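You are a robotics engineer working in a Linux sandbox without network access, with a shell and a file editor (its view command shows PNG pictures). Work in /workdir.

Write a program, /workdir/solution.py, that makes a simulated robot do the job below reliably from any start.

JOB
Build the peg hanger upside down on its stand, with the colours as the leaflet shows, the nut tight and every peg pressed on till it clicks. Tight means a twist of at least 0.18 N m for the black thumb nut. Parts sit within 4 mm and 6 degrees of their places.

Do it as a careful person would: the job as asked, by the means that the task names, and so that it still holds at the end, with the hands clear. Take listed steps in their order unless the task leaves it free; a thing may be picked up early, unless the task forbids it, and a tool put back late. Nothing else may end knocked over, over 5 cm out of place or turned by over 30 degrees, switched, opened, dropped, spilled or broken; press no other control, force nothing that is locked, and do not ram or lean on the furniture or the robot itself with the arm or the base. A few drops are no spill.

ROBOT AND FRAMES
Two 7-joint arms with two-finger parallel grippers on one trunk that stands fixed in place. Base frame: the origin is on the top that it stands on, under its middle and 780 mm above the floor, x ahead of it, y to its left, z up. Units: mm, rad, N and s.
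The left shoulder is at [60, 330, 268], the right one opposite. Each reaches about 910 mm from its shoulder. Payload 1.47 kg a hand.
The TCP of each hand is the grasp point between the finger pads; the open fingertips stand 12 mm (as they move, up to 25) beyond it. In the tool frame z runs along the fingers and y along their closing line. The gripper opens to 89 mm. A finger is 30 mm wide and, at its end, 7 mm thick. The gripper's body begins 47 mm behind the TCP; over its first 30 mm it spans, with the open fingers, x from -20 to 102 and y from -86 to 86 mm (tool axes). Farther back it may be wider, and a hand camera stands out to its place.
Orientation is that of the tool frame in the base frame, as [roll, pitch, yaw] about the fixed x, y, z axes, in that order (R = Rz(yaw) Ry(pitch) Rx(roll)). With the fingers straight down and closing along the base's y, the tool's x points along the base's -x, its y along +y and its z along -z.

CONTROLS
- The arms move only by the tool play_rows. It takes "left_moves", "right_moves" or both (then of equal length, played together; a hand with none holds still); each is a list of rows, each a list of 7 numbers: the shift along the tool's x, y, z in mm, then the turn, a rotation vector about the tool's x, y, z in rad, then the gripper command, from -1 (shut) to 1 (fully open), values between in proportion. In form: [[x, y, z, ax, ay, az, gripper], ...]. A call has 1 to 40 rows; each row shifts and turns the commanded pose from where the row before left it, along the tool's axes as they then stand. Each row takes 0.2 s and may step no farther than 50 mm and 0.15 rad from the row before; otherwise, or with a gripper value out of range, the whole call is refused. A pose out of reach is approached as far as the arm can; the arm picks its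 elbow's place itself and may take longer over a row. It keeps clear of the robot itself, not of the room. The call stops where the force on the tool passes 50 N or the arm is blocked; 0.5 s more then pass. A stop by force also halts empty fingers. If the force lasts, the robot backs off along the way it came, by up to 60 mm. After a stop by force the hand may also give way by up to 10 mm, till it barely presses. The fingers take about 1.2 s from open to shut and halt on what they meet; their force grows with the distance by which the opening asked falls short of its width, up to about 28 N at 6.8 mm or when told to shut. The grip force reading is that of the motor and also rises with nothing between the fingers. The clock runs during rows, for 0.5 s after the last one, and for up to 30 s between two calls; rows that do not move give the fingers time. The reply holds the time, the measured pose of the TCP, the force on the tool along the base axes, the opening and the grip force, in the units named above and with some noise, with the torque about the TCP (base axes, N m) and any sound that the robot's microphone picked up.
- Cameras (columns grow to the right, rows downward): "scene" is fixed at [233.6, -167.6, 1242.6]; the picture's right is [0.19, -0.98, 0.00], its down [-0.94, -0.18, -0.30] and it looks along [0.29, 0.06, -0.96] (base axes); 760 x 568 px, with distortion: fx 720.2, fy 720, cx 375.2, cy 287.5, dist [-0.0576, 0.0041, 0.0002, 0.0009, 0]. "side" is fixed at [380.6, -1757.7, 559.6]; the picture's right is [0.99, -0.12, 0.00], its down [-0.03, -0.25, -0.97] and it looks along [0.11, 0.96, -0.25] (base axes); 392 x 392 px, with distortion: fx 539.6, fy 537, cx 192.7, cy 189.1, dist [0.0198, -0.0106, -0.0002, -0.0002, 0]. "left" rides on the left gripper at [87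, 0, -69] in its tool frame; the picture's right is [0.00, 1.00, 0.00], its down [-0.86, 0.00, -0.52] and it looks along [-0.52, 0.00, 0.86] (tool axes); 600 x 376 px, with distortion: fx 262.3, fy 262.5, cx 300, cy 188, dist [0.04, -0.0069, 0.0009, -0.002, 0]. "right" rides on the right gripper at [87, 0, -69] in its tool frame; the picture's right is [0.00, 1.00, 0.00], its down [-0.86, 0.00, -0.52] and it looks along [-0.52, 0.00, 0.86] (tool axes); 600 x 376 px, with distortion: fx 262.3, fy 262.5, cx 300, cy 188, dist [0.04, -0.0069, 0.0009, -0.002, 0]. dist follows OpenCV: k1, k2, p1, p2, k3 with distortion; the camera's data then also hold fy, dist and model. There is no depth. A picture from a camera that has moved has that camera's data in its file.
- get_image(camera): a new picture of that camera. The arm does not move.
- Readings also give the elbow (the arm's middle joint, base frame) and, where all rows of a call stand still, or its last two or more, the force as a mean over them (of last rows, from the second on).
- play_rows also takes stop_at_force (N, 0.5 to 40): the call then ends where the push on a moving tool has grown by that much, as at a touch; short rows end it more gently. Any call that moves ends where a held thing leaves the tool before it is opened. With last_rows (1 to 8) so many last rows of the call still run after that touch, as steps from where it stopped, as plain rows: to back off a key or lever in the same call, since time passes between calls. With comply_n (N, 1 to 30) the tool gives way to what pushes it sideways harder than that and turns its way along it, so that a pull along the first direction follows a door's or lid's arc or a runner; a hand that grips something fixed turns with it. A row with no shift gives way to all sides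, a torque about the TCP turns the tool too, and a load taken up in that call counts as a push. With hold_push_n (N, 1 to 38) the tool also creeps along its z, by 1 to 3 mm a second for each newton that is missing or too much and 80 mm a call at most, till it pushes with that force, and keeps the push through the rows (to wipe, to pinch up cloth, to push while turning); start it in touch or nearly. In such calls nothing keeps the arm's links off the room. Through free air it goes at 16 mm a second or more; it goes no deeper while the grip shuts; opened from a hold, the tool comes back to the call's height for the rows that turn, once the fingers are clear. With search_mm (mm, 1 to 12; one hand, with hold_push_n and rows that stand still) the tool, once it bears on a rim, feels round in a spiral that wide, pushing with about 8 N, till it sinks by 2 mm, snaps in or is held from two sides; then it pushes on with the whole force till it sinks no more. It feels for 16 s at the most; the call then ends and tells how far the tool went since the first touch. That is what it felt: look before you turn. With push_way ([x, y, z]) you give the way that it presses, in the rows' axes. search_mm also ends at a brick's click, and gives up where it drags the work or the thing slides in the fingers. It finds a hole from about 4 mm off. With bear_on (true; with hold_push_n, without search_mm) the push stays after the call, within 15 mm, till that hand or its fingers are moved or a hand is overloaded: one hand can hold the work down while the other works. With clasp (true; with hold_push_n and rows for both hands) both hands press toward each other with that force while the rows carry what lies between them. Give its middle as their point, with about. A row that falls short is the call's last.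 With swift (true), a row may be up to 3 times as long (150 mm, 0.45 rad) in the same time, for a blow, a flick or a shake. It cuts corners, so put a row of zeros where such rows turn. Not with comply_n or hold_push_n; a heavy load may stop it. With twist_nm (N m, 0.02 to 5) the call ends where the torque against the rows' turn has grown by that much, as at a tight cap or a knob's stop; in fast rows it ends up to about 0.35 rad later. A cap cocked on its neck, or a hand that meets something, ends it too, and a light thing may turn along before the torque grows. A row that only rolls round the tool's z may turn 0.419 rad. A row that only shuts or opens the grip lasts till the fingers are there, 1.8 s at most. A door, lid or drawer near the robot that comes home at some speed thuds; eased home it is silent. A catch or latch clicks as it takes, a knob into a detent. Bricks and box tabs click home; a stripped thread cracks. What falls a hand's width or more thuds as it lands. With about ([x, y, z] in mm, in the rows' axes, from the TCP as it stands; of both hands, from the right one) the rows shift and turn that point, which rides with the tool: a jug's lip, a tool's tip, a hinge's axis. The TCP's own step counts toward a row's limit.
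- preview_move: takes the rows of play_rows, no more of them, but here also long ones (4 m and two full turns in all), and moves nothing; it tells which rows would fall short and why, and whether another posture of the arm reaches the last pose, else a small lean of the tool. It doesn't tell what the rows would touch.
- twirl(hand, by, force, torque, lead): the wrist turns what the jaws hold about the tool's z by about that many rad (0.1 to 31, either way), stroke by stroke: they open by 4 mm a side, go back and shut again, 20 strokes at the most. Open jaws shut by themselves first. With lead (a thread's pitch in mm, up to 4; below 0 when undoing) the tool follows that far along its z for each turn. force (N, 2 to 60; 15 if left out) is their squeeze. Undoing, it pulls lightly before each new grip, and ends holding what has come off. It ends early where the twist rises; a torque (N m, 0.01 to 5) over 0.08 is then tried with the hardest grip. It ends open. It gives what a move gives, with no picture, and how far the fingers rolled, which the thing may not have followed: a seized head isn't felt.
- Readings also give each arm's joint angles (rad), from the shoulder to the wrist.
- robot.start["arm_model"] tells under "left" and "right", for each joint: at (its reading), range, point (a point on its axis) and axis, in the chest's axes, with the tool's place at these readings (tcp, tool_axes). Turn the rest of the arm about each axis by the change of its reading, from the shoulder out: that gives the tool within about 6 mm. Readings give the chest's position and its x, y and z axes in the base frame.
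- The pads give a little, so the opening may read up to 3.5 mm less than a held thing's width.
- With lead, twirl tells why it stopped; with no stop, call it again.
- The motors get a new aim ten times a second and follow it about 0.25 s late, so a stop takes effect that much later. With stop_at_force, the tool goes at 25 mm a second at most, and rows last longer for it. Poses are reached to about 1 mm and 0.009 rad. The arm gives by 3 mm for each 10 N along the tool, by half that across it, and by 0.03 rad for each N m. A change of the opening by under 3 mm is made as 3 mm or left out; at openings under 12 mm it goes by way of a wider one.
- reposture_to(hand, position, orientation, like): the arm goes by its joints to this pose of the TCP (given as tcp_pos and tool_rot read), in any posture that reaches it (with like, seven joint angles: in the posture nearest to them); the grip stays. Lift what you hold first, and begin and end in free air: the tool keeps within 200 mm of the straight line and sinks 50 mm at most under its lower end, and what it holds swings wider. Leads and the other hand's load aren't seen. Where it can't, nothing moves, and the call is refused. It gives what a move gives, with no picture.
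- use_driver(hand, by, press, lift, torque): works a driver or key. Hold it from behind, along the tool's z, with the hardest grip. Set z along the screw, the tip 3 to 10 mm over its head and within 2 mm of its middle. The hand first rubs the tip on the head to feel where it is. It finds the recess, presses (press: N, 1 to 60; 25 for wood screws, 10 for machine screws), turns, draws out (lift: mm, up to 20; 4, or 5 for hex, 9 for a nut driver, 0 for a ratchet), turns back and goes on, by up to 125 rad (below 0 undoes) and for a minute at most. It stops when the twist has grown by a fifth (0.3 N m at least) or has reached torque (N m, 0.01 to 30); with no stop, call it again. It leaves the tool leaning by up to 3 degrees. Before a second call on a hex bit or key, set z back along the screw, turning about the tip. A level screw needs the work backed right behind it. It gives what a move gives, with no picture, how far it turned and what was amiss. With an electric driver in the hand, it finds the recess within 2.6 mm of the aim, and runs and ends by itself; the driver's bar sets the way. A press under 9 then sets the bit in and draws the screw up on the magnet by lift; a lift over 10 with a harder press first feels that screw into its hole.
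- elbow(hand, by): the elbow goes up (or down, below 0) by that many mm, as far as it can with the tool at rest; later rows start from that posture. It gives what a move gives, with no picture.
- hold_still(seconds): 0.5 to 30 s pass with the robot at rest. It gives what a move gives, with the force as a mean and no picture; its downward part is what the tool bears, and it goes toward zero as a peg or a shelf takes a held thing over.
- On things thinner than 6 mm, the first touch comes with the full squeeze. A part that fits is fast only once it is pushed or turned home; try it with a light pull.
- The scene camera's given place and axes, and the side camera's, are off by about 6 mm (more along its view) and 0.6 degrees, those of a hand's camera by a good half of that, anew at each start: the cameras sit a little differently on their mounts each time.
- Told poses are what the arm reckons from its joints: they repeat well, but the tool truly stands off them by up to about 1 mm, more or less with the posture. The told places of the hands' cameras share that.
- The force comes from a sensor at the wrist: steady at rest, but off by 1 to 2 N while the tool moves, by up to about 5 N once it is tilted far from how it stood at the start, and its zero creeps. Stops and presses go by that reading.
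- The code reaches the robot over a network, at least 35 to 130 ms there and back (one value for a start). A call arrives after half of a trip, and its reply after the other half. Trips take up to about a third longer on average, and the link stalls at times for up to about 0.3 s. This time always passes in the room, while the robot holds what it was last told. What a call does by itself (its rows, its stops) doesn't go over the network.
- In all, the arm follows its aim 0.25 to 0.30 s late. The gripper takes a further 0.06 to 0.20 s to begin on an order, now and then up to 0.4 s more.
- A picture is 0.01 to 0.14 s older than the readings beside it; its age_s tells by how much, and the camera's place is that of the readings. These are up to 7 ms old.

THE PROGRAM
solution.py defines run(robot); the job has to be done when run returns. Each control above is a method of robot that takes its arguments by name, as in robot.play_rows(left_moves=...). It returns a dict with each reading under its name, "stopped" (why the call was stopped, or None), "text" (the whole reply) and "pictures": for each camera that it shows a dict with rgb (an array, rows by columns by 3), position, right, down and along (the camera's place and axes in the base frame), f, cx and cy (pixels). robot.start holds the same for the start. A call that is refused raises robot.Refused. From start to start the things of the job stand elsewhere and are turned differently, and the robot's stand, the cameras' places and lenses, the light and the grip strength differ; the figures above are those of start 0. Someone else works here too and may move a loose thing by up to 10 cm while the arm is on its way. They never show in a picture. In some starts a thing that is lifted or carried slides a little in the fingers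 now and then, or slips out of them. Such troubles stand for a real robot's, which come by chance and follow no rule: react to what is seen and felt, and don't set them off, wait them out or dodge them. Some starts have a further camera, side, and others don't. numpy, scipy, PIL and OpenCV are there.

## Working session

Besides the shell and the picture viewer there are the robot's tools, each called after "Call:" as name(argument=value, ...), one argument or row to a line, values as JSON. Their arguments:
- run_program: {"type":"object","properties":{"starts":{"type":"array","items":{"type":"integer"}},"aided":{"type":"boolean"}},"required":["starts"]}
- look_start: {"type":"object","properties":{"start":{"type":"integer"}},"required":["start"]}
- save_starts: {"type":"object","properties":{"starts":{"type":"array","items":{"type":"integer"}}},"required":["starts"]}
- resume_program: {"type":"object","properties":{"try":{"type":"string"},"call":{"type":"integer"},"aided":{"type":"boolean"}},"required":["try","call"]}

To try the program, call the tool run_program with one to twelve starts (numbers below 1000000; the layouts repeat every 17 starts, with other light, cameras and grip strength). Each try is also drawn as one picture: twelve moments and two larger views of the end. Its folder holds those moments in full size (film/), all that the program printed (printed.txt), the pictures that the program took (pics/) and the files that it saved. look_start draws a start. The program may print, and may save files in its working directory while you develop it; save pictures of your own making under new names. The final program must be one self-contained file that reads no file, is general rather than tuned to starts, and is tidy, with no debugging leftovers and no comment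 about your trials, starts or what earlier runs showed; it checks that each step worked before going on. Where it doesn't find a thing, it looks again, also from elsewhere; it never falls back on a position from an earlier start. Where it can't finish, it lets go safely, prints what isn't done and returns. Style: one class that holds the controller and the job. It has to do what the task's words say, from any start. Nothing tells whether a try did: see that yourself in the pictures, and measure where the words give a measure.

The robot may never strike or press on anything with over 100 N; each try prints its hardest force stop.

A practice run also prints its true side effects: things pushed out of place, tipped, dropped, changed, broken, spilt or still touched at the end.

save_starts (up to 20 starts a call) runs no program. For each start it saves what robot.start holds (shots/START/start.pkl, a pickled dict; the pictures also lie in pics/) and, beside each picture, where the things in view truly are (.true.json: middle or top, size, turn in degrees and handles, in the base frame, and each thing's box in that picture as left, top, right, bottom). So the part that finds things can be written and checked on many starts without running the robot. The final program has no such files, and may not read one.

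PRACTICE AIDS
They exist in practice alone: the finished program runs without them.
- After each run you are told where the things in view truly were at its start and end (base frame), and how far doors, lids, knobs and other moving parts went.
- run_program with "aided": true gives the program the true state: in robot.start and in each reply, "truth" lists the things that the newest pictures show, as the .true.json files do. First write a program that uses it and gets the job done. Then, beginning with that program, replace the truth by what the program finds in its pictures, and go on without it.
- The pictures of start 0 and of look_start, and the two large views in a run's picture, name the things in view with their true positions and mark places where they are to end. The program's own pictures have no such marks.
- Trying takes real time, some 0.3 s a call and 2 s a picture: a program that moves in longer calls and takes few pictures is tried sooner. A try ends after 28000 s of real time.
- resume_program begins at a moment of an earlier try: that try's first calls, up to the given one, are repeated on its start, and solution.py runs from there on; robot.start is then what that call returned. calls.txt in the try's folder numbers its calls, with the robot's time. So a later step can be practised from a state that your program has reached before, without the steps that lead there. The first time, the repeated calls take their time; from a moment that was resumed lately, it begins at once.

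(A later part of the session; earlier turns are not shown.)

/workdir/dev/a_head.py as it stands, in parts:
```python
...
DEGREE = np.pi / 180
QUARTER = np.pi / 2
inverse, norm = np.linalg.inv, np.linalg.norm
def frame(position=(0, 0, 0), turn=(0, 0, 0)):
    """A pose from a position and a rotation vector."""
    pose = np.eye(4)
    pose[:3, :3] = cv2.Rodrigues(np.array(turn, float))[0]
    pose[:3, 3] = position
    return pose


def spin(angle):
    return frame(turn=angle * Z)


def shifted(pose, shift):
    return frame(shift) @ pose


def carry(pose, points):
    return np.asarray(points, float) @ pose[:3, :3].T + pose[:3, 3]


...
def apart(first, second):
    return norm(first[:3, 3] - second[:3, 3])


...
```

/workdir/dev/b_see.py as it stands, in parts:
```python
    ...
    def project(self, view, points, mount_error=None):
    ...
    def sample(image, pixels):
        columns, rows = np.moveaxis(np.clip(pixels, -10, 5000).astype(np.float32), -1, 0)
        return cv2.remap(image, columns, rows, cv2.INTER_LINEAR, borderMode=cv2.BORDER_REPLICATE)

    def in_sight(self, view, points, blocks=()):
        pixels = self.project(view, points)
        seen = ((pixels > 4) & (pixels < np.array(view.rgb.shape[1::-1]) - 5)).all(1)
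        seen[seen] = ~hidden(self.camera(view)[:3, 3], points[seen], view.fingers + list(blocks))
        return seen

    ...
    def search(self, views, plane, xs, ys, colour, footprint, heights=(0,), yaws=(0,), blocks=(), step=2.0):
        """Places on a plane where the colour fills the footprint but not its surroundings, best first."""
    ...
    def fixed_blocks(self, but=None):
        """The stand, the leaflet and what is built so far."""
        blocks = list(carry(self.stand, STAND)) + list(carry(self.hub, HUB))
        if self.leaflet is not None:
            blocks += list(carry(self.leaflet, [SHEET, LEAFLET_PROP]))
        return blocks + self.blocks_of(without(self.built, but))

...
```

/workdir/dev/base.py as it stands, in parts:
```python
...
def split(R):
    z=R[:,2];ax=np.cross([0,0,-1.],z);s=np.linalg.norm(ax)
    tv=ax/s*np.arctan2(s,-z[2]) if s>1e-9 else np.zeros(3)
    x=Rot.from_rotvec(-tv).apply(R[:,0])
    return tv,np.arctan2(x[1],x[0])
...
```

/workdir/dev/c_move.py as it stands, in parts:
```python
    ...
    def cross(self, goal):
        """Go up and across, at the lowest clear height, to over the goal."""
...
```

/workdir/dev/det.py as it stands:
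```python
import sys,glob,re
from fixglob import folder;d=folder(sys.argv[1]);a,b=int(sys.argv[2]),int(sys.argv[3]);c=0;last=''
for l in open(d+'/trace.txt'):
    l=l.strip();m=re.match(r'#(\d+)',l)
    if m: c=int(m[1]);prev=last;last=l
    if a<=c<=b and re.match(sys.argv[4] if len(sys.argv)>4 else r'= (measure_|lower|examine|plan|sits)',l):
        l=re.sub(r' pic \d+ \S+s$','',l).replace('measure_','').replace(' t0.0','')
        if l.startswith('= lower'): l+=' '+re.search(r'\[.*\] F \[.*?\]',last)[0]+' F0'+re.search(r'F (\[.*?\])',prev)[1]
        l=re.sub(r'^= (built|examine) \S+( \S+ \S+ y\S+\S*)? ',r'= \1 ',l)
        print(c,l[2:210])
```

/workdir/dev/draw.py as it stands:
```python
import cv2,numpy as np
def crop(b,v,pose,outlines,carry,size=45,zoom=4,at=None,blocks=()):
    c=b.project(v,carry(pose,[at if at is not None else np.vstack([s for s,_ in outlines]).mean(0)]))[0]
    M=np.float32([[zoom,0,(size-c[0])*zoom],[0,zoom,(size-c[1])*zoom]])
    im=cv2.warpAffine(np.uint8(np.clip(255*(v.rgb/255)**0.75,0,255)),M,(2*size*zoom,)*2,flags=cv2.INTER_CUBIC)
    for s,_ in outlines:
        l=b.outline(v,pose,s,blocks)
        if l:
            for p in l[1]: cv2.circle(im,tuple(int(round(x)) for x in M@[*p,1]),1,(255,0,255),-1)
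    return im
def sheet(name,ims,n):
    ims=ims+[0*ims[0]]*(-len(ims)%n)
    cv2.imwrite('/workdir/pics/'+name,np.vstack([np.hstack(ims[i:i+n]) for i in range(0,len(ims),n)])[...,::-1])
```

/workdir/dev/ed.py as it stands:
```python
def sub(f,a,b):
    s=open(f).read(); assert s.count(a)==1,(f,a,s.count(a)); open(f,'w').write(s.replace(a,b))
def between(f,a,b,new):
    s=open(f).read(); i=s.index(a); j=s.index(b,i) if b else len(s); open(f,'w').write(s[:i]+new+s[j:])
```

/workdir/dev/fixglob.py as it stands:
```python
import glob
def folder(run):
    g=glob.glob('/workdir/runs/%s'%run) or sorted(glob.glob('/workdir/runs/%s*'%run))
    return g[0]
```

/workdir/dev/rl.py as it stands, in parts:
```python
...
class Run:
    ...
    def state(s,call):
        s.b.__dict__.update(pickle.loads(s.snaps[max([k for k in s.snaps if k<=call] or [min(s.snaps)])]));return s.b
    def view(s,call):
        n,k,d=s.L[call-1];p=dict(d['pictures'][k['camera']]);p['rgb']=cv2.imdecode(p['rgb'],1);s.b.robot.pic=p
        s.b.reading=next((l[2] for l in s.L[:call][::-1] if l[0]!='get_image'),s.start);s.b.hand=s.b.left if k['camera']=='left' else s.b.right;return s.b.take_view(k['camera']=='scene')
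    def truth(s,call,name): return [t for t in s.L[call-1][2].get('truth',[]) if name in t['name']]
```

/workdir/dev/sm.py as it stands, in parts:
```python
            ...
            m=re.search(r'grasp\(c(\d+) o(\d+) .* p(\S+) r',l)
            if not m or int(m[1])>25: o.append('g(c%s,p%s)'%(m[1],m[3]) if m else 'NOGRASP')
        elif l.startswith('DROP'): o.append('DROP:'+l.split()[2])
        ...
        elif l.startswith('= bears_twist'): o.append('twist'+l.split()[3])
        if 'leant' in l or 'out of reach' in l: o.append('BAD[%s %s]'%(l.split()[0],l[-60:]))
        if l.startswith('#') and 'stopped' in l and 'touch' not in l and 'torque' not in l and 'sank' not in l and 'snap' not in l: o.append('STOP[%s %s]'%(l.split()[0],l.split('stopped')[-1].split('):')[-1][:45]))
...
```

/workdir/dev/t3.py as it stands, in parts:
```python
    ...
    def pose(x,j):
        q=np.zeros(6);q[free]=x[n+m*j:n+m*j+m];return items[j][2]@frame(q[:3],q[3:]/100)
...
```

Call:
run_program(
  starts=[12,13,15,16,5,9],
  aided=true,
)

```text
start 12: the program ran to its end; ended at 1295 s after 648 calls; force stops 0; side effects: none; picture: runs/025_start12/film.png
truly, at the start (base frame, mm): grey hanger arm middle [445.0, -113.0, 19.0], turned 164.0 degrees; grey hanger arm middle [291.0, -184.0, 19.0], turned 45.0 degrees; grey hanger arm middle [326.0, -220.0, 19.0], turned 45.0 degrees; grey hanger arm middle [299.0, -325.0, 19.0], turned -152.0 degrees; green clamp disc middle [367.0, -374.0, 13.0], turned -12.0 degrees; black thumb nut middle [524.0, -198.0, 16.0], turned -67.0 degrees; yellow swivel peg middle [689.0, 32.0, 39.0], turned 45.0 degrees; yellow swivel peg middle [732.0, 74.0, 39.0], turned 44.0 degrees; yellow swivel peg middle [774.0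, 117.0, 39.0], turned 45.0 degrees; yellow swivel peg middle [640.0, 82.0, 39.0], turned 45.0 degrees; blue swivel peg middle [682.0, 124.0, 39.0], turned 45.0 degrees; blue swivel peg middle [725.0, 166.0, 39.0], turned 44.0 degrees; blue swivel peg middle [590.0, 132.0, 39.0], turned 45.0 degrees; blue swivel peg middle [633.0, 174.0, 39.0], turned 45.0 degrees; red swivel peg middle [676.0, 216.0, 39.0], turned 45.0 degrees; spray nozzle middle [404.0, 641.0, 199.0], turned to 90.0 degrees (shut 0.0, open 90.0)
truly, at the end (base frame, mm): grey hanger arm middle [411.0, -35.0, 99.0], turned 179.0 degrees; grey hanger arm middle [571.0, -39.0, 99.0], turned -1.0 degrees; grey hanger arm middle [489.0, -117.0, 99.0], turned -92.0 degrees; grey hanger arm middle [492.0, 44.0, 99.0], turned 90.0 degrees; green clamp disc middle [491.0, -36.0, 105.0], turned 64.0 degrees; black thumb nut middle [491.0, -37.0, 115.0], turned 3.0 degrees; yellow swivel peg middle [416.0, -35.0, 131.0], turned -1.0 degrees; yellow swivel peg middle [489.0, -112.0, 131.0], turned -92.0 degrees; yellow swivel peg middle [566.0, -39.0, 131.0], turned -1.0 degrees; yellow swivel peg middle [492.0, 38.0, 131.0], turned 90.0 degrees; blue swivel peg middle [580.0, 63.0, 15.0], turned 27.0 degrees; blue swivel peg middle [358.0, -34.0, 131.0], turned -3.0 degrees; blue swivel peg middle [624.0, -40.0, 131.0], turned 179.0 degrees; blue swivel peg middle [492.0, 96.0, 131.0], turned 91.0 degrees; red swivel peg middle [491.0, -37.0, 154.0], turned 45.0 degrees; purple spray bottle middle [419.0, 590.0, 81.0], turned -73.0 degrees
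truly, parts that move: spray nozzle turns from 0 (shut) to 90 (open) degrees: 90 at the start, 90 to 90 on the way, 90 at the end
The blue part slipped out of the fingers.
The blue part slipped out of the fingers.
Stopped: the blue part could not be picked up.
Not done: 1 x blue not mounted, arms not lined up.
calls 596 pics 124 time 1295.3 cpu 66

start 13: the program ran to its end; ended at 1147 s after 428 calls; force stops 0; side effects: none; picture: runs/025_start13/film.png
truly, at the start (base frame, mm): grey hanger arm middle [463.0, -214.0, 19.0], turned -57.0 degrees; grey hanger arm middle [378.0, -105.0, 19.0], turned -131.0 degrees; grey hanger arm middle [326.0, -220.0, 19.0], turned 45.0 degrees; grey hanger arm middle [324.0, -366.0, 19.0], turned -58.0 degrees; green clamp disc middle [556.0, -127.0, 13.0], turned 144.0 degrees; black thumb nut middle [562.0, -232.0, 12.0], turned -178.0 degrees; yellow swivel peg middle [689.0, 32.0, 39.0], turned 45.0 degrees; yellow swivel peg middle [732.0, 74.0, 39.0], turned 44.0 degrees; yellow swivel peg middle [774.0, 117.0, 39.0], turned 45.0 degrees; yellow swivel peg middle [640.0, 82.0, 39.0], turned 45.0 degrees; blue swivel peg middle [682.0, 124.0, 39.0], turned 45.0 degrees; blue swivel peg middle [725.0, 166.0, 39.0], turned 44.0 degrees; blue swivel peg middle [590.0, 132.0, 39.0], turned 45.0 degrees; blue swivel peg middle [633.0, 174.0, 39.0], turned 45.0 degrees; red swivel peg middle [676.0, 216.0, 39.0], turned 45.0 degrees; spray nozzle middle [404.0, 641.0, 199.0], turned to 90.0 degrees (shut 0.0, open 90.0)
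truly, at the end (base frame, mm): grey hanger arm middle [496.0, 43.0, 99.0], turned 86.0 degrees; grey hanger arm middle [487.0, -117.0, 99.0], turned -93.0 degrees; grey hanger arm middle [412.0, -34.0, 99.0], turned 178.0 degrees; grey hanger arm middle [548.0, 61.0, 16.0], turned -173.0 degrees; green clamp disc middle [556.0, -127.0, 13.0], turned 144.0 degrees; black thumb nut middle [562.0, -232.0, 12.0], turned -178.0 degrees; yellow swivel peg middle [689.0, 32.0, 39.0], turned 45.0 degrees; yellow swivel peg middle [732.0, 74.0, 39.0], turned 44.0 degrees; yellow swivel peg middle [774.0, 117.0, 39.0], turned 45.0 degrees; yellow swivel peg middle [640.0, 82.0, 39.0], turned 45.0 degrees; blue swivel peg middle [682.0, 124.0, 39.0], turned 45.0 degrees; blue swivel peg middle [725.0, 166.0, 39.0], turned 44.0 degrees; blue swivel peg middle [590.0, 132.0, 39.0], turned 45.0 degrees; blue swivel peg middle [633.0, 174.0, 39.0], turned 45.0 degrees; red swivel peg middle [676.0, 216.0, 39.0], turned 45.0 degrees; spray head middle [418.0, 593.0, 111.0], turned -73.0 degrees
truly, parts that move: spray nozzle turns from 0 (shut) to 90 (open) degrees: 90 at the start, 90 to 90 on the way, 90 at the end
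The arm part slipped out of the fingers.
Stopped: the arm part could not be picked up.
Not done: 1 x arm not mounted, 1 x disc not mounted, 1 x nut not mounted, 1 x red not mounted, 4 x yellow not mounted, 4 x blue not mounted, nut not tight, arms not lined up.
calls 355 pics 122 time 1147.2 cpu 418

start 15: the program ran to its end; ended at 2033 s after 899 calls; force stops 0; side effects: none; picture: runs/025_start15/film.png
truly, at the start (base frame, mm): grey hanger arm middle [256.0, -149.0, 19.0], turned 45.0 degrees; grey hanger arm middle [280.0, -227.0, 19.0], turned -132.0 degrees; grey hanger arm middle [417.0, -101.0, 19.0], turned 160.0 degrees; grey hanger arm middle [320.0, -281.0, 19.0], turned -133.0 degrees; green clamp disc middle [592.0, -176.0, 13.0], turned 88.0 degrees; black thumb nut middle [497.0, -244.0, 16.0], turned 62.0 degrees; yellow swivel peg middle [689.0, 32.0, 39.0], turned 45.0 degrees; yellow swivel peg middle [732.0, 74.0, 39.0], turned 45.0 degrees; yellow swivel peg middle [774.0, 117.0, 39.0], turned 45.0 degrees; yellow swivel peg middle [640.0, 82.0, 39.0], turned 45.0 degrees; blue swivel peg middle [682.0, 124.0, 39.0], turned 45.0 degrees; blue swivel peg middle [725.0, 166.0, 39.0], turned 44.0 degrees; blue swivel peg middle [590.0, 132.0, 39.0], turned 45.0 degrees; blue swivel peg middle [633.0, 174.0, 39.0], turned 45.0 degrees; red swivel peg middle [676.0, 216.0, 39.0], turned 45.0 degrees; spray nozzle middle [404.0, 641.0, 199.0], turned to 90.0 degrees (shut 0.0, open 90.0)
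truly, at the end (base frame, mm): grey hanger arm middle [571.0, -37.0, 99.0], turned 0.0 degrees; grey hanger arm middle [411.0, -38.0, 99.0], turned -179.0 degrees; grey hanger arm middle [439.0, -175.0, 16.0], turned 137.0 degrees; grey hanger arm middle [490.0, 43.0, 99.0], turned 90.0 degrees; green clamp disc middle [491.0, -37.0, 105.0], turned 89.0 degrees; black thumb nut middle [491.0, -37.0, 115.0], turned -179.0 degrees; yellow swivel peg middle [577.0, -20.0, 39.0], turned 5.0 degrees; yellow swivel peg middle [416.0, -38.0, 131.0], turned 0.0 degrees; yellow swivel peg middle [375.0, -193.0, 15.0], turned 74.0 degrees; yellow swivel peg middle [490.0, 38.0, 131.0], turned 91.0 degrees; blue swivel peg middle [682.0, 124.0, 39.0], turned 45.0 degrees; blue swivel peg middle [725.0, 166.0, 39.0], turned 44.0 degrees; blue swivel peg middle [591.0, 131.0, 39.0], turned 45.0 degrees; blue swivel peg middle [633.0, 174.0, 39.0], turned 45.0 degrees; red swivel peg middle [491.0, -37.0, 154.0], turned 41.0 degrees; spray head middle [418.0, 593.0, 111.0], turned -73.0 degrees
truly, parts that move: spray nozzle turns from 0 (shut) to 90 (open) degrees: 90 at the start, 90 to 90 on the way, 90 at the end
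The arm part slipped out of the fingers.
The yellow part slipped out of the fingers.
The yellow part slipped out of the fingers.
The yellow part slipped out of the fingers.
The yellow part slipped out of the fingers.
Stopped: the yellow part could not be picked up.
Not done: 2 x yellow not mounted, 4 x blue not mounted, arm part not seen on its seat, arms not lined up.
calls 776 pics 204 time 2033.1 cpu 400

start 16: the program ran to its end; ended at 1312 s after 616 calls; force stops 0; side effects: none; picture: runs/025_start16/film.png
truly, at the start (base frame, mm): grey hanger arm middle [431.0, -208.0, 19.0], turned -125.0 degrees; grey hanger arm middle [340.0, -147.0, 19.0], turned -127.0 degrees; grey hanger arm middle [326.0, -220.0, 19.0], turned 45.0 degrees; grey hanger arm middle [334.0, -360.0, 19.0], turned -47.0 degrees; green clamp disc middle [543.0, -133.0, 13.0], turned -172.0 degrees; black thumb nut middle [519.0, -217.0, 16.0], turned -31.0 degrees; yellow swivel peg middle [689.0, 32.0, 39.0], turned 45.0 degrees; yellow swivel peg middle [732.0, 74.0, 39.0], turned 44.0 degrees; yellow swivel peg middle [774.0, 117.0, 39.0], turned 45.0 degrees; yellow swivel peg middle [640.0, 82.0, 39.0], turned 45.0 degrees; blue swivel peg middle [682.0, 124.0, 39.0], turned 45.0 degrees; blue swivel peg middle [725.0, 166.0, 39.0], turned 44.0 degrees; blue swivel peg middle [591.0, 132.0, 39.0], turned 45.0 degrees; blue swivel peg middle [633.0, 174.0, 39.0], turned 45.0 degrees; red swivel peg middle [676.0, 216.0, 39.0], turned 45.0 degrees; spray nozzle middle [404.0, 641.0, 199.0], turned to 90.0 degrees (shut 0.0, open 90.0)
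truly, at the end (base frame, mm): grey hanger arm middle [495.0, 42.0, 99.0], turned 86.0 degrees; grey hanger arm middle [411.0, -37.0, 99.0], turned 180.0 degrees; grey hanger arm middle [571.0, -41.0, 99.0], turned -2.0 degrees; grey hanger arm middle [488.0, -118.0, 99.0], turned -92.0 degrees; green clamp disc middle [490.0, -38.0, 105.0], turned 5.0 degrees; black thumb nut middle [491.0, -38.0, 115.0], turned 97.0 degrees; yellow swivel peg middle [376.0, -192.0, 15.0], turned 49.0 degrees; yellow swivel peg middle [416.0, -37.0, 131.0], turned 0.0 degrees; yellow swivel peg middle [566.0, -41.0, 131.0], turned -2.0 degrees; yellow swivel peg middle [495.0, 37.0, 131.0], turned 87.0 degrees; blue swivel peg middle [682.0, 123.0, 39.0], turned 45.0 degrees; blue swivel peg middle [725.0, 165.0, 39.0], turned 44.0 degrees; blue swivel peg middle [590.0, 130.0, 39.0], turned 45.0 degrees; blue swivel peg middle [633.0, 173.0, 39.0], turned 45.0 degrees; red swivel peg middle [491.0, -38.0, 154.0], turned 44.0 degrees; spray head middle [418.0, 593.0, 111.0], turned -73.0 degrees
truly, parts that move: spray nozzle turns from 0 (shut) to 90 (open) degrees: 90 at the start, 90 to 90 on the way, 90 at the end
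The disc part slipped out of the fingers.
The yellow part slipped out of the fingers.
Stopped: the yellow part could not be picked up.
Not done: 1 x yellow not mounted, 4 x blue not mounted, arms not lined up.
calls 557 pics 118 time 1311.5 cpu 81

start 5: the program ran to its end; ended at 940 s after 391 calls; force stops 0; side effects: none; picture: runs/025_start5/film.png
truly, at the start (base frame, mm): grey hanger arm middle [256.0, -149.0, 19.0], turned 45.0 degrees; grey hanger arm middle [555.0, -156.0, 19.0], turned 19.0 degrees; grey hanger arm middle [262.0, -240.0, 19.0], turned -127.0 degrees; grey hanger arm middle [379.0, -215.0, 19.0], turned -158.0 degrees; green clamp disc middle [380.0, -392.0, 13.0], turned -82.0 degrees; black thumb nut middle [344.0, -115.0, 16.0], turned 28.0 degrees; yellow swivel peg middle [689.0, 32.0, 39.0], turned 45.0 degrees; yellow swivel peg middle [732.0, 74.0, 39.0], turned 44.0 degrees; yellow swivel peg middle [774.0, 117.0, 39.0], turned 45.0 degrees; yellow swivel peg middle [640.0, 82.0, 39.0], turned 45.0 degrees; blue swivel peg middle [682.0, 124.0, 39.0], turned 45.0 degrees; blue swivel peg middle [725.0, 166.0, 39.0], turned 44.0 degrees; blue swivel peg middle [590.0, 132.0, 39.0], turned 45.0 degrees; blue swivel peg middle [633.0, 174.0, 39.0], turned 45.0 degrees; red swivel peg middle [676.0, 216.0, 39.0], turned 45.0 degrees; spray nozzle middle [404.0, 641.0, 199.0], turned to 90.0 degrees (shut 0.0, open 90.0)
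truly, at the end (base frame, mm): grey hanger arm middle [571.0, -40.0, 99.0], turned -2.0 degrees; grey hanger arm middle [488.0, -117.0, 99.0], turned -91.0 degrees; grey hanger arm middle [411.0, -35.0, 99.0], turned 179.0 degrees; grey hanger arm middle [492.0, 43.0, 99.0], turned 88.0 degrees; green clamp disc middle [489.0, -37.0, 105.0], turned 149.0 degrees; black thumb nut middle [490.0, -38.0, 115.0], turned 66.0 degrees; yellow swivel peg middle [689.0, 32.0, 39.0], turned 45.0 degrees; yellow swivel peg middle [732.0, 74.0, 39.0], turned 44.0 degrees; yellow swivel peg middle [774.0, 117.0, 39.0], turned 45.0 degrees; yellow swivel peg middle [640.0, 82.0, 39.0], turned 45.0 degrees; blue swivel peg middle [682.0, 124.0, 39.0], turned 45.0 degrees; blue swivel peg middle [725.0, 166.0, 39.0], turned 44.0 degrees; blue swivel peg middle [590.0, 132.0, 39.0], turned 45.0 degrees; blue swivel peg middle [633.0, 174.0, 39.0], turned 45.0 degrees; red swivel peg middle [547.0, 43.0, 15.0], turned -24.0 degrees; spray head middle [418.0, 593.0, 111.0], turned -73.0 degrees
truly, parts that move: spray nozzle turns from 0 (shut) to 90 (open) degrees: 90 at the start, 90 to 90 on the way, 90 at the end
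The disc part slipped out of the fingers.
The red part slipped out of the fingers.
Stopped: the red part could not be picked up.
Not done: 1 x red not mounted, 4 x yellow not mounted, 4 x blue not mounted, arms not lined up.
calls 345 pics 88 time 939.5 cpu 68

start 9: the program ran to its end; ended at 1030 s after 511 calls; force stops 0; side effects: none; picture: runs/025_start9/film.png
truly, at the start (base frame, mm): grey hanger arm middle [410.0, -307.0, 19.0], turned 88.0 degrees; grey hanger arm middle [403.0, -131.0, 19.0], turned -63.0 degrees; grey hanger arm middle [247.0, -303.0, 19.0], turned -62.0 degrees; grey hanger arm middle [546.0, -200.0, 19.0], turned -156.0 degrees; green clamp disc middle [327.0, -204.0, 13.0], turned -30.0 degrees; black thumb nut middle [265.0, -245.0, 16.0], turned -135.0 degrees; yellow swivel peg middle [689.0, 32.0, 39.0], turned 45.0 degrees; yellow swivel peg middle [732.0, 74.0, 39.0], turned 44.0 degrees; yellow swivel peg middle [774.0, 117.0, 39.0], turned 45.0 degrees; yellow swivel peg middle [640.0, 82.0, 39.0], turned 45.0 degrees; blue swivel peg middle [682.0, 124.0, 39.0], turned 45.0 degrees; blue swivel peg middle [725.0, 166.0, 39.0], turned 44.0 degrees; blue swivel peg middle [590.0, 132.0, 39.0], turned 45.0 degrees; blue swivel peg middle [633.0, 174.0, 39.0], turned 45.0 degrees; red swivel peg middle [676.0, 216.0, 39.0], turned 45.0 degrees; leaflet middle [334.0, 101.0, 138.0], turned 48.0 degrees
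truly, at the end (base frame, mm): grey hanger arm middle [409.0, -37.0, 99.0], turned 179.0 degrees; grey hanger arm middle [488.0, -119.0, 99.0], turned -91.0 degrees; grey hanger arm middle [569.0, -39.0, 99.0], turned 0.0 degrees; grey hanger arm middle [491.0, 42.0, 99.0], turned 88.0 degrees; green clamp disc middle [489.0, -38.0, 105.0], turned 29.0 degrees; black thumb nut middle [489.0, -38.0, 115.0], turned -12.0 degrees; yellow swivel peg middle [396.0, -215.0, 15.0], turned 146.0 degrees; yellow swivel peg middle [414.0, -37.0, 131.0], turned -2.0 degrees; yellow swivel peg middle [488.0, -114.0, 131.0], turned -91.0 degrees; yellow swivel peg middle [491.0, 37.0, 131.0], turned 88.0 degrees; blue swivel peg middle [682.0, 124.0, 39.0], turned 45.0 degrees; blue swivel peg middle [725.0, 166.0, 39.0], turned 44.0 degrees; blue swivel peg middle [590.0, 131.0, 39.0], turned 45.0 degrees; blue swivel peg middle [633.0, 173.0, 39.0], turned 45.0 degrees; red swivel peg middle [489.0, -38.0, 154.0], turned 44.0 degrees; purple spray bottle middle [419.0, 590.0, 81.0], turned -73.0 degrees
The yellow part slipped out of the fingers.
Stopped: the yellow part could not be picked up.
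Not done: 1 x yellow not mounted, 4 x blue not mounted, arms not lined up.
calls 459 pics 103 time 1030.3 cpu 59
```

```bash
cd /workdir/dev; python sm.py 025 | sed 's/ -\?[0-9.]*\] [0-9.]*\[[^]]*\]//g' | cut -c1-2300 | sed 's/^==.*calls/== calls/'
```

```text
== calls 596 pics 124 time 1295.3 cpu 66
~ BAD[#10 t hand out of reach, approached as far as the arm can: row 1] ~ BAD[#32 t hand out of reach, approached as far as the arm can: row 1] BAD[#38 t hand out of reach, approached as far as the arm can: row 1] ~ at stand [-0.33  1.28  1.11] BAD[#55 t hand out of reach, approached as far as the arm can: row 1] PUT_ASIDE@64 BAD[#66 t hand out of reach, approached as far as the arm can: row 1] L0 | arm@76: BAD[#78 t hand out of reach, approached as far as the arm can: row 1] L4 f5 | arm@103: L-1 | arm@128: g(c34,p-10) L-0 | arm@153: g(c34,p-10) L-0 | disc@178: L-1 | nut@202: L-1 | straight@226: [0.3 0.4 0.1 T true-2 -2 -2 -2 h[0.0] | tighten@226: twistTrue | red@256: ~ L1 snap32 | yellow@289: L1 snap20 NOTSIT:red | yellow@322: L1 snap27 | yellow@354: L1 snap29 NOTSIT:red | yellow@390: L1 snap16 | blue@419: thud0 DROP:cross TRAVELFAIL HUNT@433 thud0 DROP:cross TRAVELFAIL HUNT@453 L1 snap21 | blue@485: L0 snap26 | blue@516: L1 snap25 | blue@550: NOGRASP NOGRASP PICKFAIL HUNT@553 NOGRASP NOGRASP PICKFAIL HUNT@559 NOGRASP NOGRASP PICKFAIL HUNT@565 NOGRASP NOGRASP PICKFAIL HUNT@571 NOGRASP NOGRASP PICKFAIL HUNT@577 NOGRASP NOGRASP PICKFAIL HUNT@583 NOGRASP NOGRASP PICKFAIL HUNT@589 NOGRASP NOGRASP PICKFAIL ~
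== calls 355 pics 122 time 1147.2 cpu 418
~ BAD[#4 t hand out of reach, approached as far as the arm can: row 1] BAD[#9 t hand out of reach, approached as far as the arm can: row 1] BAD[#12 t hand out of reach, approached as far as the arm can: row 1] BAD[#15 t hand out of reach, approached as far as the arm can: row 1] ~ BAD[#35 t hand out of reach, approached as far as the arm can: row 1] BAD[#39 t hand out of reach, approached as far as the arm can: row 1] BAD[#42 t hand out of reach, approached as far as the arm can: row 1] ~ at stand [ 0.34 -0.63  1.39] | arm@57: thud-0 DROP:cross BAD[#72 t hand out of reach, approached as far as the arm can: row 1] TRAVELFAIL HUNT@72 BAD[#82 t hand out of reach, approached as far as the arm can: row 1] BAD[#89 t hand out of reach, approached as far as the arm can: row 1] BAD[#92 t hand out of reach, approached as far as the arm can: row 1] ~ BAD[#100 t hand out of reach, approached as far as the arm can: row 1] ~ L4 f5 HUNT@134 BAD[#136 t hand out of reach, approached as far as the arm can: row 1] BAD[#139 t hand out of reach, approached as far as the arm can: row 1] BAD[#142 t hand out of reach, approached as far as the arm can: row 1] BAD[#153 t hand out of reach, approached as far as the arm can: row 1] ~ | arm@169: PICKFAIL ~ L-1 | arm@197: EASE BAD[#209 t hand out of reach, approached as far as the arm can: row 1] BAD[#211 t hand out of reach, approached as far as the arm can: row 1] L-1 | arm@225: g(c34,p-10) PICKFAIL HUNT@228 BAD[#232 t hand out of reach, approached as far as the arm can: row 1] BAD[#237 t hand out of reach, approached as far as the arm can: row 1] BAD[#246 t hand out of reach, approached as far as the arm can: row 1] BAD[#249 t hand out of reach, approached as far as the arm can: row 1] ~ ~ g(c123,p-17) PICKFAIL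 g(c40,p-10) PICKFAIL HUNT@269 NOGRASP NOGRASP PICKFAIL HUNT@274 BAD[#276 t hand out of reach, approached as far as the arm can: row 1] BAD[#283 t hand out of reach, approached as far as the arm can: row 1] BAD[#292 t hand out of reach, approached as far as the arm can: row 1] BAD[#295 t hand out of reach, approached as far as the arm can: row 1] ~ ~ g(c128,p28) PICKFAIL NOGRASP NOGRASP PICKFAIL HUNT@315 BAD[#317 t hand out of reach, approached as far as the arm can: row 1] BAD[#324 t hand out of reach, approached as far as the ar
== calls 776 pics 204 time 2033.1 cpu 400
~ BAD[#4 t hand out of reach, approached as far as the arm can: row 1] BAD[#11 t hand out of reach, approached as far as the arm can: row 1] BAD[#14 t hand out of reach, approached as far as the arm can: row 1] ~ BAD[#39 t hand out of reach, approached as far as the arm can: row 1] ~ at stand [-0.51  0.94  0.53] BAD[#56 t hand out of reach, approached as far as the arm can: row 1] PUT_ASIDE@65 L-0 | arm@76: DROP:cross TRAVELFAIL HUNT@90 BAD[#94 t hand out of reach, approached as far as the arm can: row 1] BAD[#105 t hand out of reach, approached as far as the arm can: row 1] L5 f5 | arm@120: L-1 | arm@146: g(c39,p-20) PICKFAIL EASE L4 f5 | arm@176: g(c127,p-44) EASE PICKFAIL HUNT@181 EASE BAD[#191 t hand out of reach, approached as far as the arm can: row 1] ~ PICKFAIL HUNT@217 ~ g(c109,p-50) BAD[#222 t hand out of reach, approached as far as the arm can: row 1] PICKFAIL HUNT@224 BAD[#232 t hand out of reach, approached as far as the arm can: row 1] ~ ~ g(c102,p-20) PICKFAIL g(c29,p10) PICKFAIL g(c109,p-50) BAD[#263 t hand out of reach, approached as far as the arm can: row 1] PICKFAIL HUNT@265 BAD[#273 t hand out of reach, approached as far as the arm can: row 1] BAD[#278 t hand out of reach, approached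 as far as the arm can: row 1] ~ ~ g(c102,p-23) SLID(0.47/0.87 d[0.0, -0.5, -0.5]) L5 f7 NOTSIT:arm NOTSIT:arm | disc@328: L21 f22 NOTSIT:arm NOTSIT:arm | nut@357: L4 f6 NOTSIT:arm NOTSIT:arm | straight@386: [-0.4 -0.3 -0.5 -0. T true-3 -3 -2 h[1.0] | tighten@386: twistTrue NOTSIT:arm NOTSIT:arm | red@420: ~ L3 f0 f0 snap24 NOTSIT:arm NOTSIT:arm | yellow@456: DROP:cross TRAVELFAIL HUNT@470 L0 snap27 NOTSIT:arm NOTSIT:arm | yellow@507: thud-0 DROP:cross TRAVELFAIL HUNT@521 DROP:lift PICKFAIL HUNT@539 L1 snap19 NOTSIT:arm NOTSIT:arm | yellow@575: DROP:lift PICKFAIL HUNT@588 NOGRASP NOGRASP ~ NOGRASP NOGRASP SLIDE_OUT@591 ~ NOGRASP PICKFAIL HUNT@598 NOGRASP NOGRASP PUT_ASIDE@610 L0 ~ g(c82,p-44) BAD[#624 t hand out of reach, approached as far as the arm can: row 1] PICKFAIL HUNT@626 BAD[#627 s end (1 is at the shoulder); short by 3.0 mm and 0.105 rad)] BAD[#628 t hand out of reach, approached as far as the arm can: row 1] EASE BAD[#630 t hand out of reach, approached as far as the arm can: row 1] BAD[#632 t hand out of reach, approached as far as the arm can: row 
== calls 557 pics 118 time 1311.5 cpu 81
~ BAD[#4 t hand out of reach, approached as far as the arm can: row 1] BAD[#11 t hand out of reach, approached as far as the arm can: row 1] BAD[#14 t hand out of reach, approached as far as the arm can: row 1] ~ BAD[#39 t hand out of reach, approached as far as the arm can: row 1] ~ at stand [ 0.32  0.21 -0.71] | arm@54: BAD[#56 t hand out of reach, approached as far as the arm can: row 1] BAD[#67 t hand out of reach, approached as far as the arm can: row 1] L4 f4 BAD[#80 t hand out of reach, approached as far as the arm can: row 1] BAD[#83 t hand out of reach, approached as far as the arm can: row 1] | arm@84: BAD[#86 t hand out of reach, approached as far as the arm can: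 row 1] BAD[#97 t hand out of reach, approached as far as the arm can: row 1] L-0 BAD[#109 t hand out of reach, approached as far as the arm can: row 1] | arm@112: BAD[#114 t hand out of reach, approached as far as the arm can: row 1] L7 f7 | arm@139: g(c34,p-10) L-1 | disc@164: thud-1 DROP:cross TRAVELFAIL HUNT@178 L20 f21 | nut@205: L5 f6 | straight@230: [ 2.1 0.2 -0.2 1. [-0.4 0.4 -0.1 [-0.4 0.3 -0.1 T true-3 -2 -2 -2 h[0.0] | tighten@256: twistTrue | red@286: ~ L1 snap31 | yellow@319: L1 snap24 | yellow@349: DROP:lift PICKFAIL HUNT@362 L1 snap18 | yellow@396: L1 snap18 | yellow@425: NOGRASP NOGRASP PUT_ASIDE@435 L0 ~ g(c79,p-50) BAD[#449 t hand out of reach, approached as far as the arm can: row 1] PICKFAIL HUNT@451 BAD[#453 t hand out of reach, approached as far as the arm can: row 1] BAD[#458 t hand out of reach, approached as far as the arm can: row 1] g(c79,p-50) BAD[#460 s end (1 is at the shoulder); short by 8.0 mm and 0.122 rad)] BAD[#461 t hand out of reach, approached as far as the arm can: row 1] EASE BAD[#463 t hand out of reach, approached as far as the arm can: row 1] PICKFAIL HUNT@466 BAD[#468 t hand out of reach, approached as far as the arm can: row 1] BAD[#473 t hand out of reach, approached as far as the arm can: row 1] g(c79,p-50) BAD[#475 s end (1 is at the shoulder); short by 6.0 mm and 0.105 rad)] BAD[#476 t hand out of reach, approached as far as the arm can: row 1] EASE BAD[#478 t hand out of reach, approached as far as the arm can: row 1] PICKFAIL HUNT@481 BAD[#483 t hand out of reach, approached as far as the arm can: row 1] BAD[#488 t hand out of reach, approac
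== calls 345 pics 88 time 939.5 cpu 68
~ BAD[#12 t hand out of reach, approached as far as the arm can: row 1] ~ BAD[#37 t hand out of reach, approached as far as the arm can: row 1] ~ at stand [0.04 2.11 0.87] | arm@52: BAD[#54 t hand out of reach, approached as far as the arm can: row 1] L-0 | arm@78: PICKFAIL PICKFAIL L-0 | arm@109: nohub L-0 | arm@134: EASE nohub L4 f5 | disc@161: thud-0 DROP:cross TRAVELFAIL HUNT@175 BAD[#177 t hand out of reach, approached as far as the arm can: row 1] L-1 | nut@202: L-1 | straight@226: [-0.5 0.5 0.4 T true-3 -2 -2 -3 h[0.0] | tighten@226: twistTrue | red@256: ~ thud-0 DROP:cross TRAVELFAIL HUNT@271 NOGRASP NOGRASP ~ NOGRASP NOGRASP SLIDE_OUT@274 NOGRASP PICKFAIL HUNT@279 NOGRASP NOGRASP ~ g(c103,p-50) PICKFAIL HUNT@285 g(c103,p-50) BAD[#296 t hand out of reach, approached as far as the arm can: row 1] PICKFAIL HUNT@298 g(c103,p-50) PICKFAIL HUNT@308 g(c103,p-50) PICKFAIL HUNT@318 g(c35,p-50) PICKFAIL HUNT@328 g(c103,p-50) PICKFAIL HUNT@334 g(c35,p-50) PICKFAIL ~
== calls 459 pics 103 time 1030.3 cpu 59
~ BAD[#4 t hand out of reach, approached as far as the arm can: row 1] BAD[#11 t hand out of reach, approached as far as the arm can: row 1] ~ ~ at stand [ 1.85 -0.68  0.8 ] | arm@52: BAD[#54 t hand out of reach, approached as far as the arm can: row 1] L-1 | arm@78: L0 | arm@103: L-0 | arm@128: BAD[#133 rm would meet the robot's body; short by 4.0 mm and 0.0 rad)] PICKFAIL BAD[#137 t hand out of reach, approached as far as the arm can: row 1] EASE BAD[#148 t hand out of reach, approached as far as the arm can: row 1] L4 f5 BAD[#162 t hand out of reach, approached as far as the arm can: row 1] | disc@165: L21 f22 | nut@190: BAD[#202 t hand out of reach, approached as far as the arm can: row 1] L-1 | straight@215: [-0.7 0.2 0.5 T true-3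 -2 -2 -3 h[0.0] | tighten@215: BAD[#225 t hand out of reach, approached as far as the arm can: row 1] BAD[#234 t hand out of reach, approached as far as the arm can: row 1] twistTrue BAD[#245 t hand out of reach, approached as far as the arm can: row 1] | red@248: ~ L1 snap18 | yellow@278: L1 snap14 | yellow@306: DROP:lift PICKFAIL HUNT@319 L1 snap28 | yellow@353: L1 snap17 | yellow@382: NOGRASP NOGRASP PUT_ASIDE@392 L-0 ~ g(c82,p-44) PICKFAIL HUNT@407 g(c82,p-44) PICKFAIL HUNT@414 BAD[#418 t hand out of reach, approached as far as the arm can: row 1] PICKFAIL g(c82,p-44) PICKFAIL HUNT@430 g(c82,p-44) PICKFAIL HUNT@437 g(c82,p-44) PICKFAIL HUNT@444 g(c82,p-44) PICKFAIL HUNT@451 g(c82,p-44) PICKFAIL ~
```

```bash
cd /workdir/dev; python - <<'E'
from ed import sub
sub('sm.py',"if 'leant' in l or 'out of reach' in l:","if 'leant' in l or ('out of reach' in l and ' elbow ' not in l):")
sub('sm.py',"""if not m or int(m[1])>25: o.append('g(c%s,p%s)'%(m[1],m[3]) if m else 'NOGRASP')""","""m=m or re.search(r'grasp\\(c(\\d+) o(\\d+) .* (t\\d+)',l)
            if not m or int(m[1])>25: o.append('g(c%s,p%s)'%(m[1],m[3]) if m else 'NG')""")
E
grep -h ' elbow ' ../runs/025_start12/trace.txt | head -3 | cut -c1-200; for s in 12:549:557 9:403:413 5:283:297 16:446:461; do IFS=: read a b c <<< $s; echo "-- $a"; python det.py 025_start$a $b $c '= (examine|find|plan .*grasp)|#.*(stopped|short)' | cut -c1-190; done
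```

```text
   #10 elbow t27 r [436.1, -148.1, 246.4] F [0.0, 0.0, 0.2] w 88.8 j 1.0 -0.4 -0.5 2.3 -0.2 0.9 0.0 right hand out of reach, approached as far as the arm can: row 1
    #32 elbow t76 r [500.3, -531.1, 408.1] F [0.2, -0.2, -0.2] w 88.8 j 0.8 0.3 -1.4 1.4 0.3 1.7 -0.2 right hand out of reach, approached as far as the arm can: row 1
   #38 elbow t92 l [522.7, -95.1, 229.8] F [-0.1, -0.4, 0.2] w 88.8 j 0.4 0.6 0.3 1.3 0.1 1.3 -1.6 left hand out of reach, approached as far as the arm can: row 1
-- 12
549 plan blueP(563.7 96.3 15.7 y-111.3 t90.0)s0.83 -> grasp(c120 o26 P(-19.6 0.0 46.0 y-180.0 t90.0)) 
552 examine -> None 
552 find blue -> None 
555 find blue -> None blueP(567.6 88.8 14.2 y26.7 t90.0)s1.06 TRUE [580.0, 63.0, 15.0] y27.0 t91 d[-1.   1.   0.8]
555 plan blueP(567.6 88.8 14.2 y26.7 t90.0)s1.06 -> grasp(c180 o28 P(-0.0 20.7 42.0 y90.0 t90.0)) 
-- 9
404 plan yellowP(411.4 -189.1 14.6 y-33.9 t89.9)s1.06 -> grasp(c82 o28 T(-0.0 23.8 48.0 y90.0 p-44 r0)) 
406 examine -> None 
406 find yellow -> None 
408 find yellow -> None 
410 find yellow -> None yellowP(412.8 -189.1 14.7 y-34.5 t90.0)s0.76 TRUE [396.0, -215.0, 15.0] y146.0 t91 d[ 0.2 -1.2  0.3]
410 plan yellowP(412.8 -189.1 14.7 y-34.5 t90.0)s0.76 -> grasp(c82 o28 T(-0.0 23.8 47.9 y90.0 p-44 r0)) 
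413 examine -> None 
413 find yellow -> None 
-- 5
284 examine -> None 
284 find red -> None 
287 find red -> None 
289 find red -> None 
291 find red -> None 
293 find red -> None redP(535.6 13.7 14.6 y156.5 t90.0)s0.70 TRUE [547.0, 43.0, 15.0] y-24.0 t91 d[-0.6  1.8  0.4]
293 plan redP(535.6 13.7 14.6 y156.5 t90.0)s0.70 -> grasp(c103 o21 T(-0.0 29.4 49.7 y90.0 p-50 r-0)) 
297 examine -> None 
297 find red -> None 
-- 16
447 plan yellowP(399.3 -213.4 15.0 y-131.3 t89.9)s0.74 -> grasp(c79 o28 T(0.0 24.4 45.6 y90.0 p-50 r-0)) 
450 examine -> None 
450 find yellow -> None 
453 find yellow -> None 
455 find yellow -> None 
458 find yellow -> None yellowP(399.8 -212.5 15.0 y-131.1 t90.0)s0.65 TRUE [376.0, -192.0, 15.0] y49.0 t91 d[-1.1  0.8  0. ]
458 plan yellowP(399.8 -212.5 15.0 y-131.1 t90.0)s0.65 -> grasp(c79 o28 T(0.0 24.4 45.5 y90.0 p-50 r0)) 
460 60 play_ t1098 r [289.1, -251.6, 151.7] F [1.2, 0.0, -0.7] w 28.0 j 0.8 -2.0 -1.2 3.2 -1.2 1.5 0.1 right hand out of reach, approached as far as the arm can: row 13 (row 13: joint 2, 4 a
```

```bash
cd /workdir/dev; cat > e13.py <<'E'
from rl import *
ims=[]
for run,name,calls in (('025_start9','yellow',(407,411)),('025_start5','red',(285,294)),('025_start12','blue',(553,)),('025_start16','yellow',(451,))):
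    R=Run(run)
    for c in calls:
        b=R.state(c); v=R.view(c)
        t=[t for t in R.truth(c,name) if t['tilt']>60]
        im=np.uint8(v.rgb).copy()
        for t in t: cv2.circle(im,tuple(int(x) for x in b.project(v,np.array([t['centre']]))[0]),3,(255,0,255),-1)
        ims.append(cv2.resize(im,None,fx=.75,fy=.75,interpolation=cv2.INTER_AREA))
sheet('c7_f.png',ims,3)
E
python e13.py
```

```text
(no output)
```

View /workdir/pics/c7_f.png

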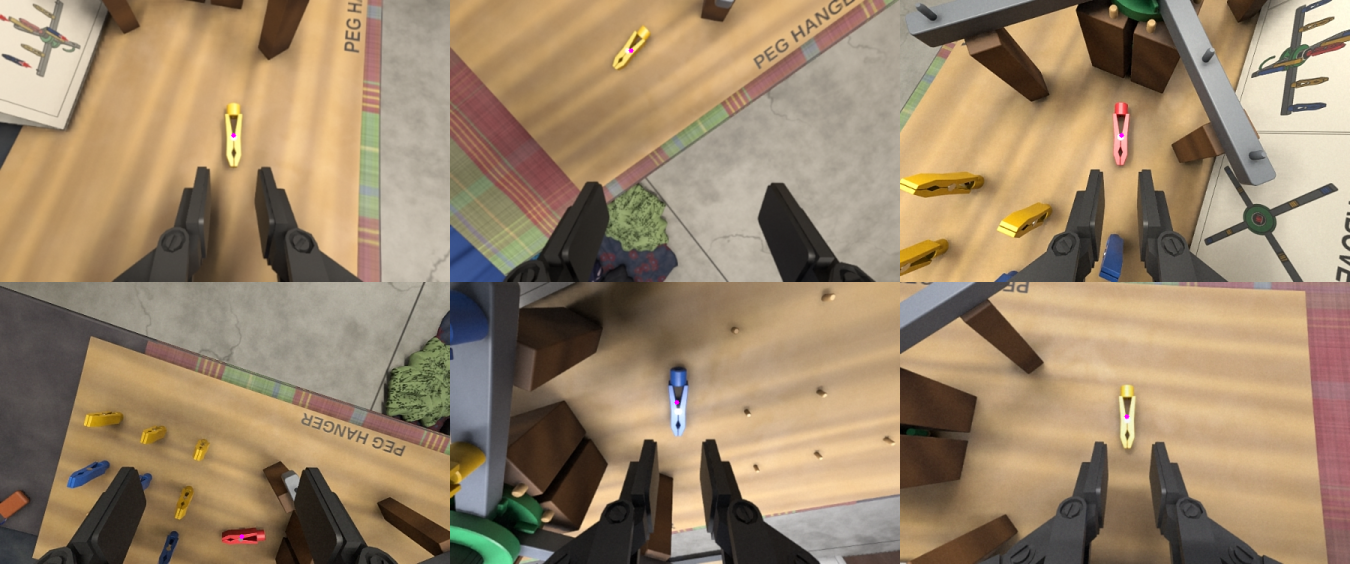

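```bash
cd /workdir/dev; cat > lie4.py <<'E'
"""lying pegs of runs 025+ : multi-view poses and the tones on their tops"""
from rl import *
import pickle,collections,glob
groups=collections.OrderedDict();Rs={}
for run in ('025_start12','025_start15','025_start16','025_start5','025_start9','024_start15','024_start16','024_start12','023_start3'):
    R=Rs[run]=Run(run)
    for c in R.pics:
        if R.L[c-1][1]['camera']=='scene': continue
        tt=[t for t in R.L[c-1][2].get('truth',[]) if 'swivel' in t['name'] and 80<t['tilt']<100 and t['centre'][2]<20]
        if not tt: continue
        b=R.state(c); v=R.view(c)
        for t in tt:
            if b.width>18 and b.in_sight(v,np.array([t['centre']]),b.fixed_blocks())[0] and norm(v.pose[:3,3]-t['centre'])<330:
                groups.setdefault((run,t['name'].split()[0],tuple(t['centre']),t['yaw']),[]).append(c)
out=[];tones=collections.defaultdict(list)
for (run,name,c,yaw),calls in groups.items():
    R=Rs[run];face=c[2]>15.5;seen=[];keep=[]
    for k in calls:
        b=R.state(k);v=R.view(k)
        if any(apart(v.pose,p)<15 for p in seen): continue
        seen.append(v.pose);keep.append(k)
        h=yaw if face else yaw+90
        att=spin(h*DEGREE)@frame(turn=QUARTER*Y)@spin(0 if face else QUARTER);g=shifted(att,np.array(c)-carry(att,30*Z))
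        up=g[2,:3];side=np.cross(up,Z)
        top=carry(g,[[6*up+w*side+z*Z for z in (30,41)] for w in (-3.5,3.5)])
        tones[name].append(np.median(b.sample(v.tone,b.project(v,top)).reshape(-1,3),axis=0))
        ar=carry(g,[[-6*up+w*side+z*Z for z in (0,20,40,60)] for w in (-22,22)])
        ok=b.in_sight(v,ar.reshape(-1,3),b.fixed_blocks());tones['around']+=list(b.sample(v.tone,b.project(v,ar)).reshape(-1,3)[ok])
    out.append((run,name,c,yaw,keep))
pickle.dump(out,open('lie4.pkl','wb'));print(len(out),sum(len(o[-1]) for o in out))
for n,key in (('yellow',lambda t:-t[1]),('red',lambda t:t[0]),('blue',lambda t:t[1])):
    print(n,len(tones[n]),' '.join('(%.2f %.2f %.2f)'%tuple(t) for t in sorted(tones[n],key=key)[:14 if n=='yellow' else 6]))
print('around',np.percentile(tones['around'],(2,10,50,90,98),axis=0).T)
E
python lie4.py
```

```text
26 112
yellow 87 (-0.20 0.17 0.42) (-0.16 0.13 0.48) (-0.15 0.10 0.23) (-0.17 0.04 0.42) (-0.20 0.03 0.41) (-0.14 -0.02 0.38) (-0.16 -0.04 0.46) (-0.12 -0.06 0.39) (-0.15 -0.06 0.34) (-0.06 -0.06 0.15) (-0.13 -0.08 0.29) (-0.13 -0.08 0.26) (-0.14 -0.09 0.28) (-0.14 -0.10 0.41)
red 6 (0.12 0.32 0.02) (0.23 0.31 -0.11) (0.34 0.31 -0.22) (0.61 0.35 -0.48) (0.65 0.32 -0.51) (0.79 0.32 -0.78)
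blue 19 (-0.31 0.39 0.36) (-0.27 0.46 0.30) (-0.35 0.48 0.25) (-0.36 0.48 0.28) (-0.38 0.51 0.21) (-0.36 0.52 0.15)
around [[-0.03 -0.01  0.    0.02  0.03]
 [-0.07 -0.04 -0.    0.04  0.08]
 [-0.52 -0.34 -0.07  0.15  0.28]]
```

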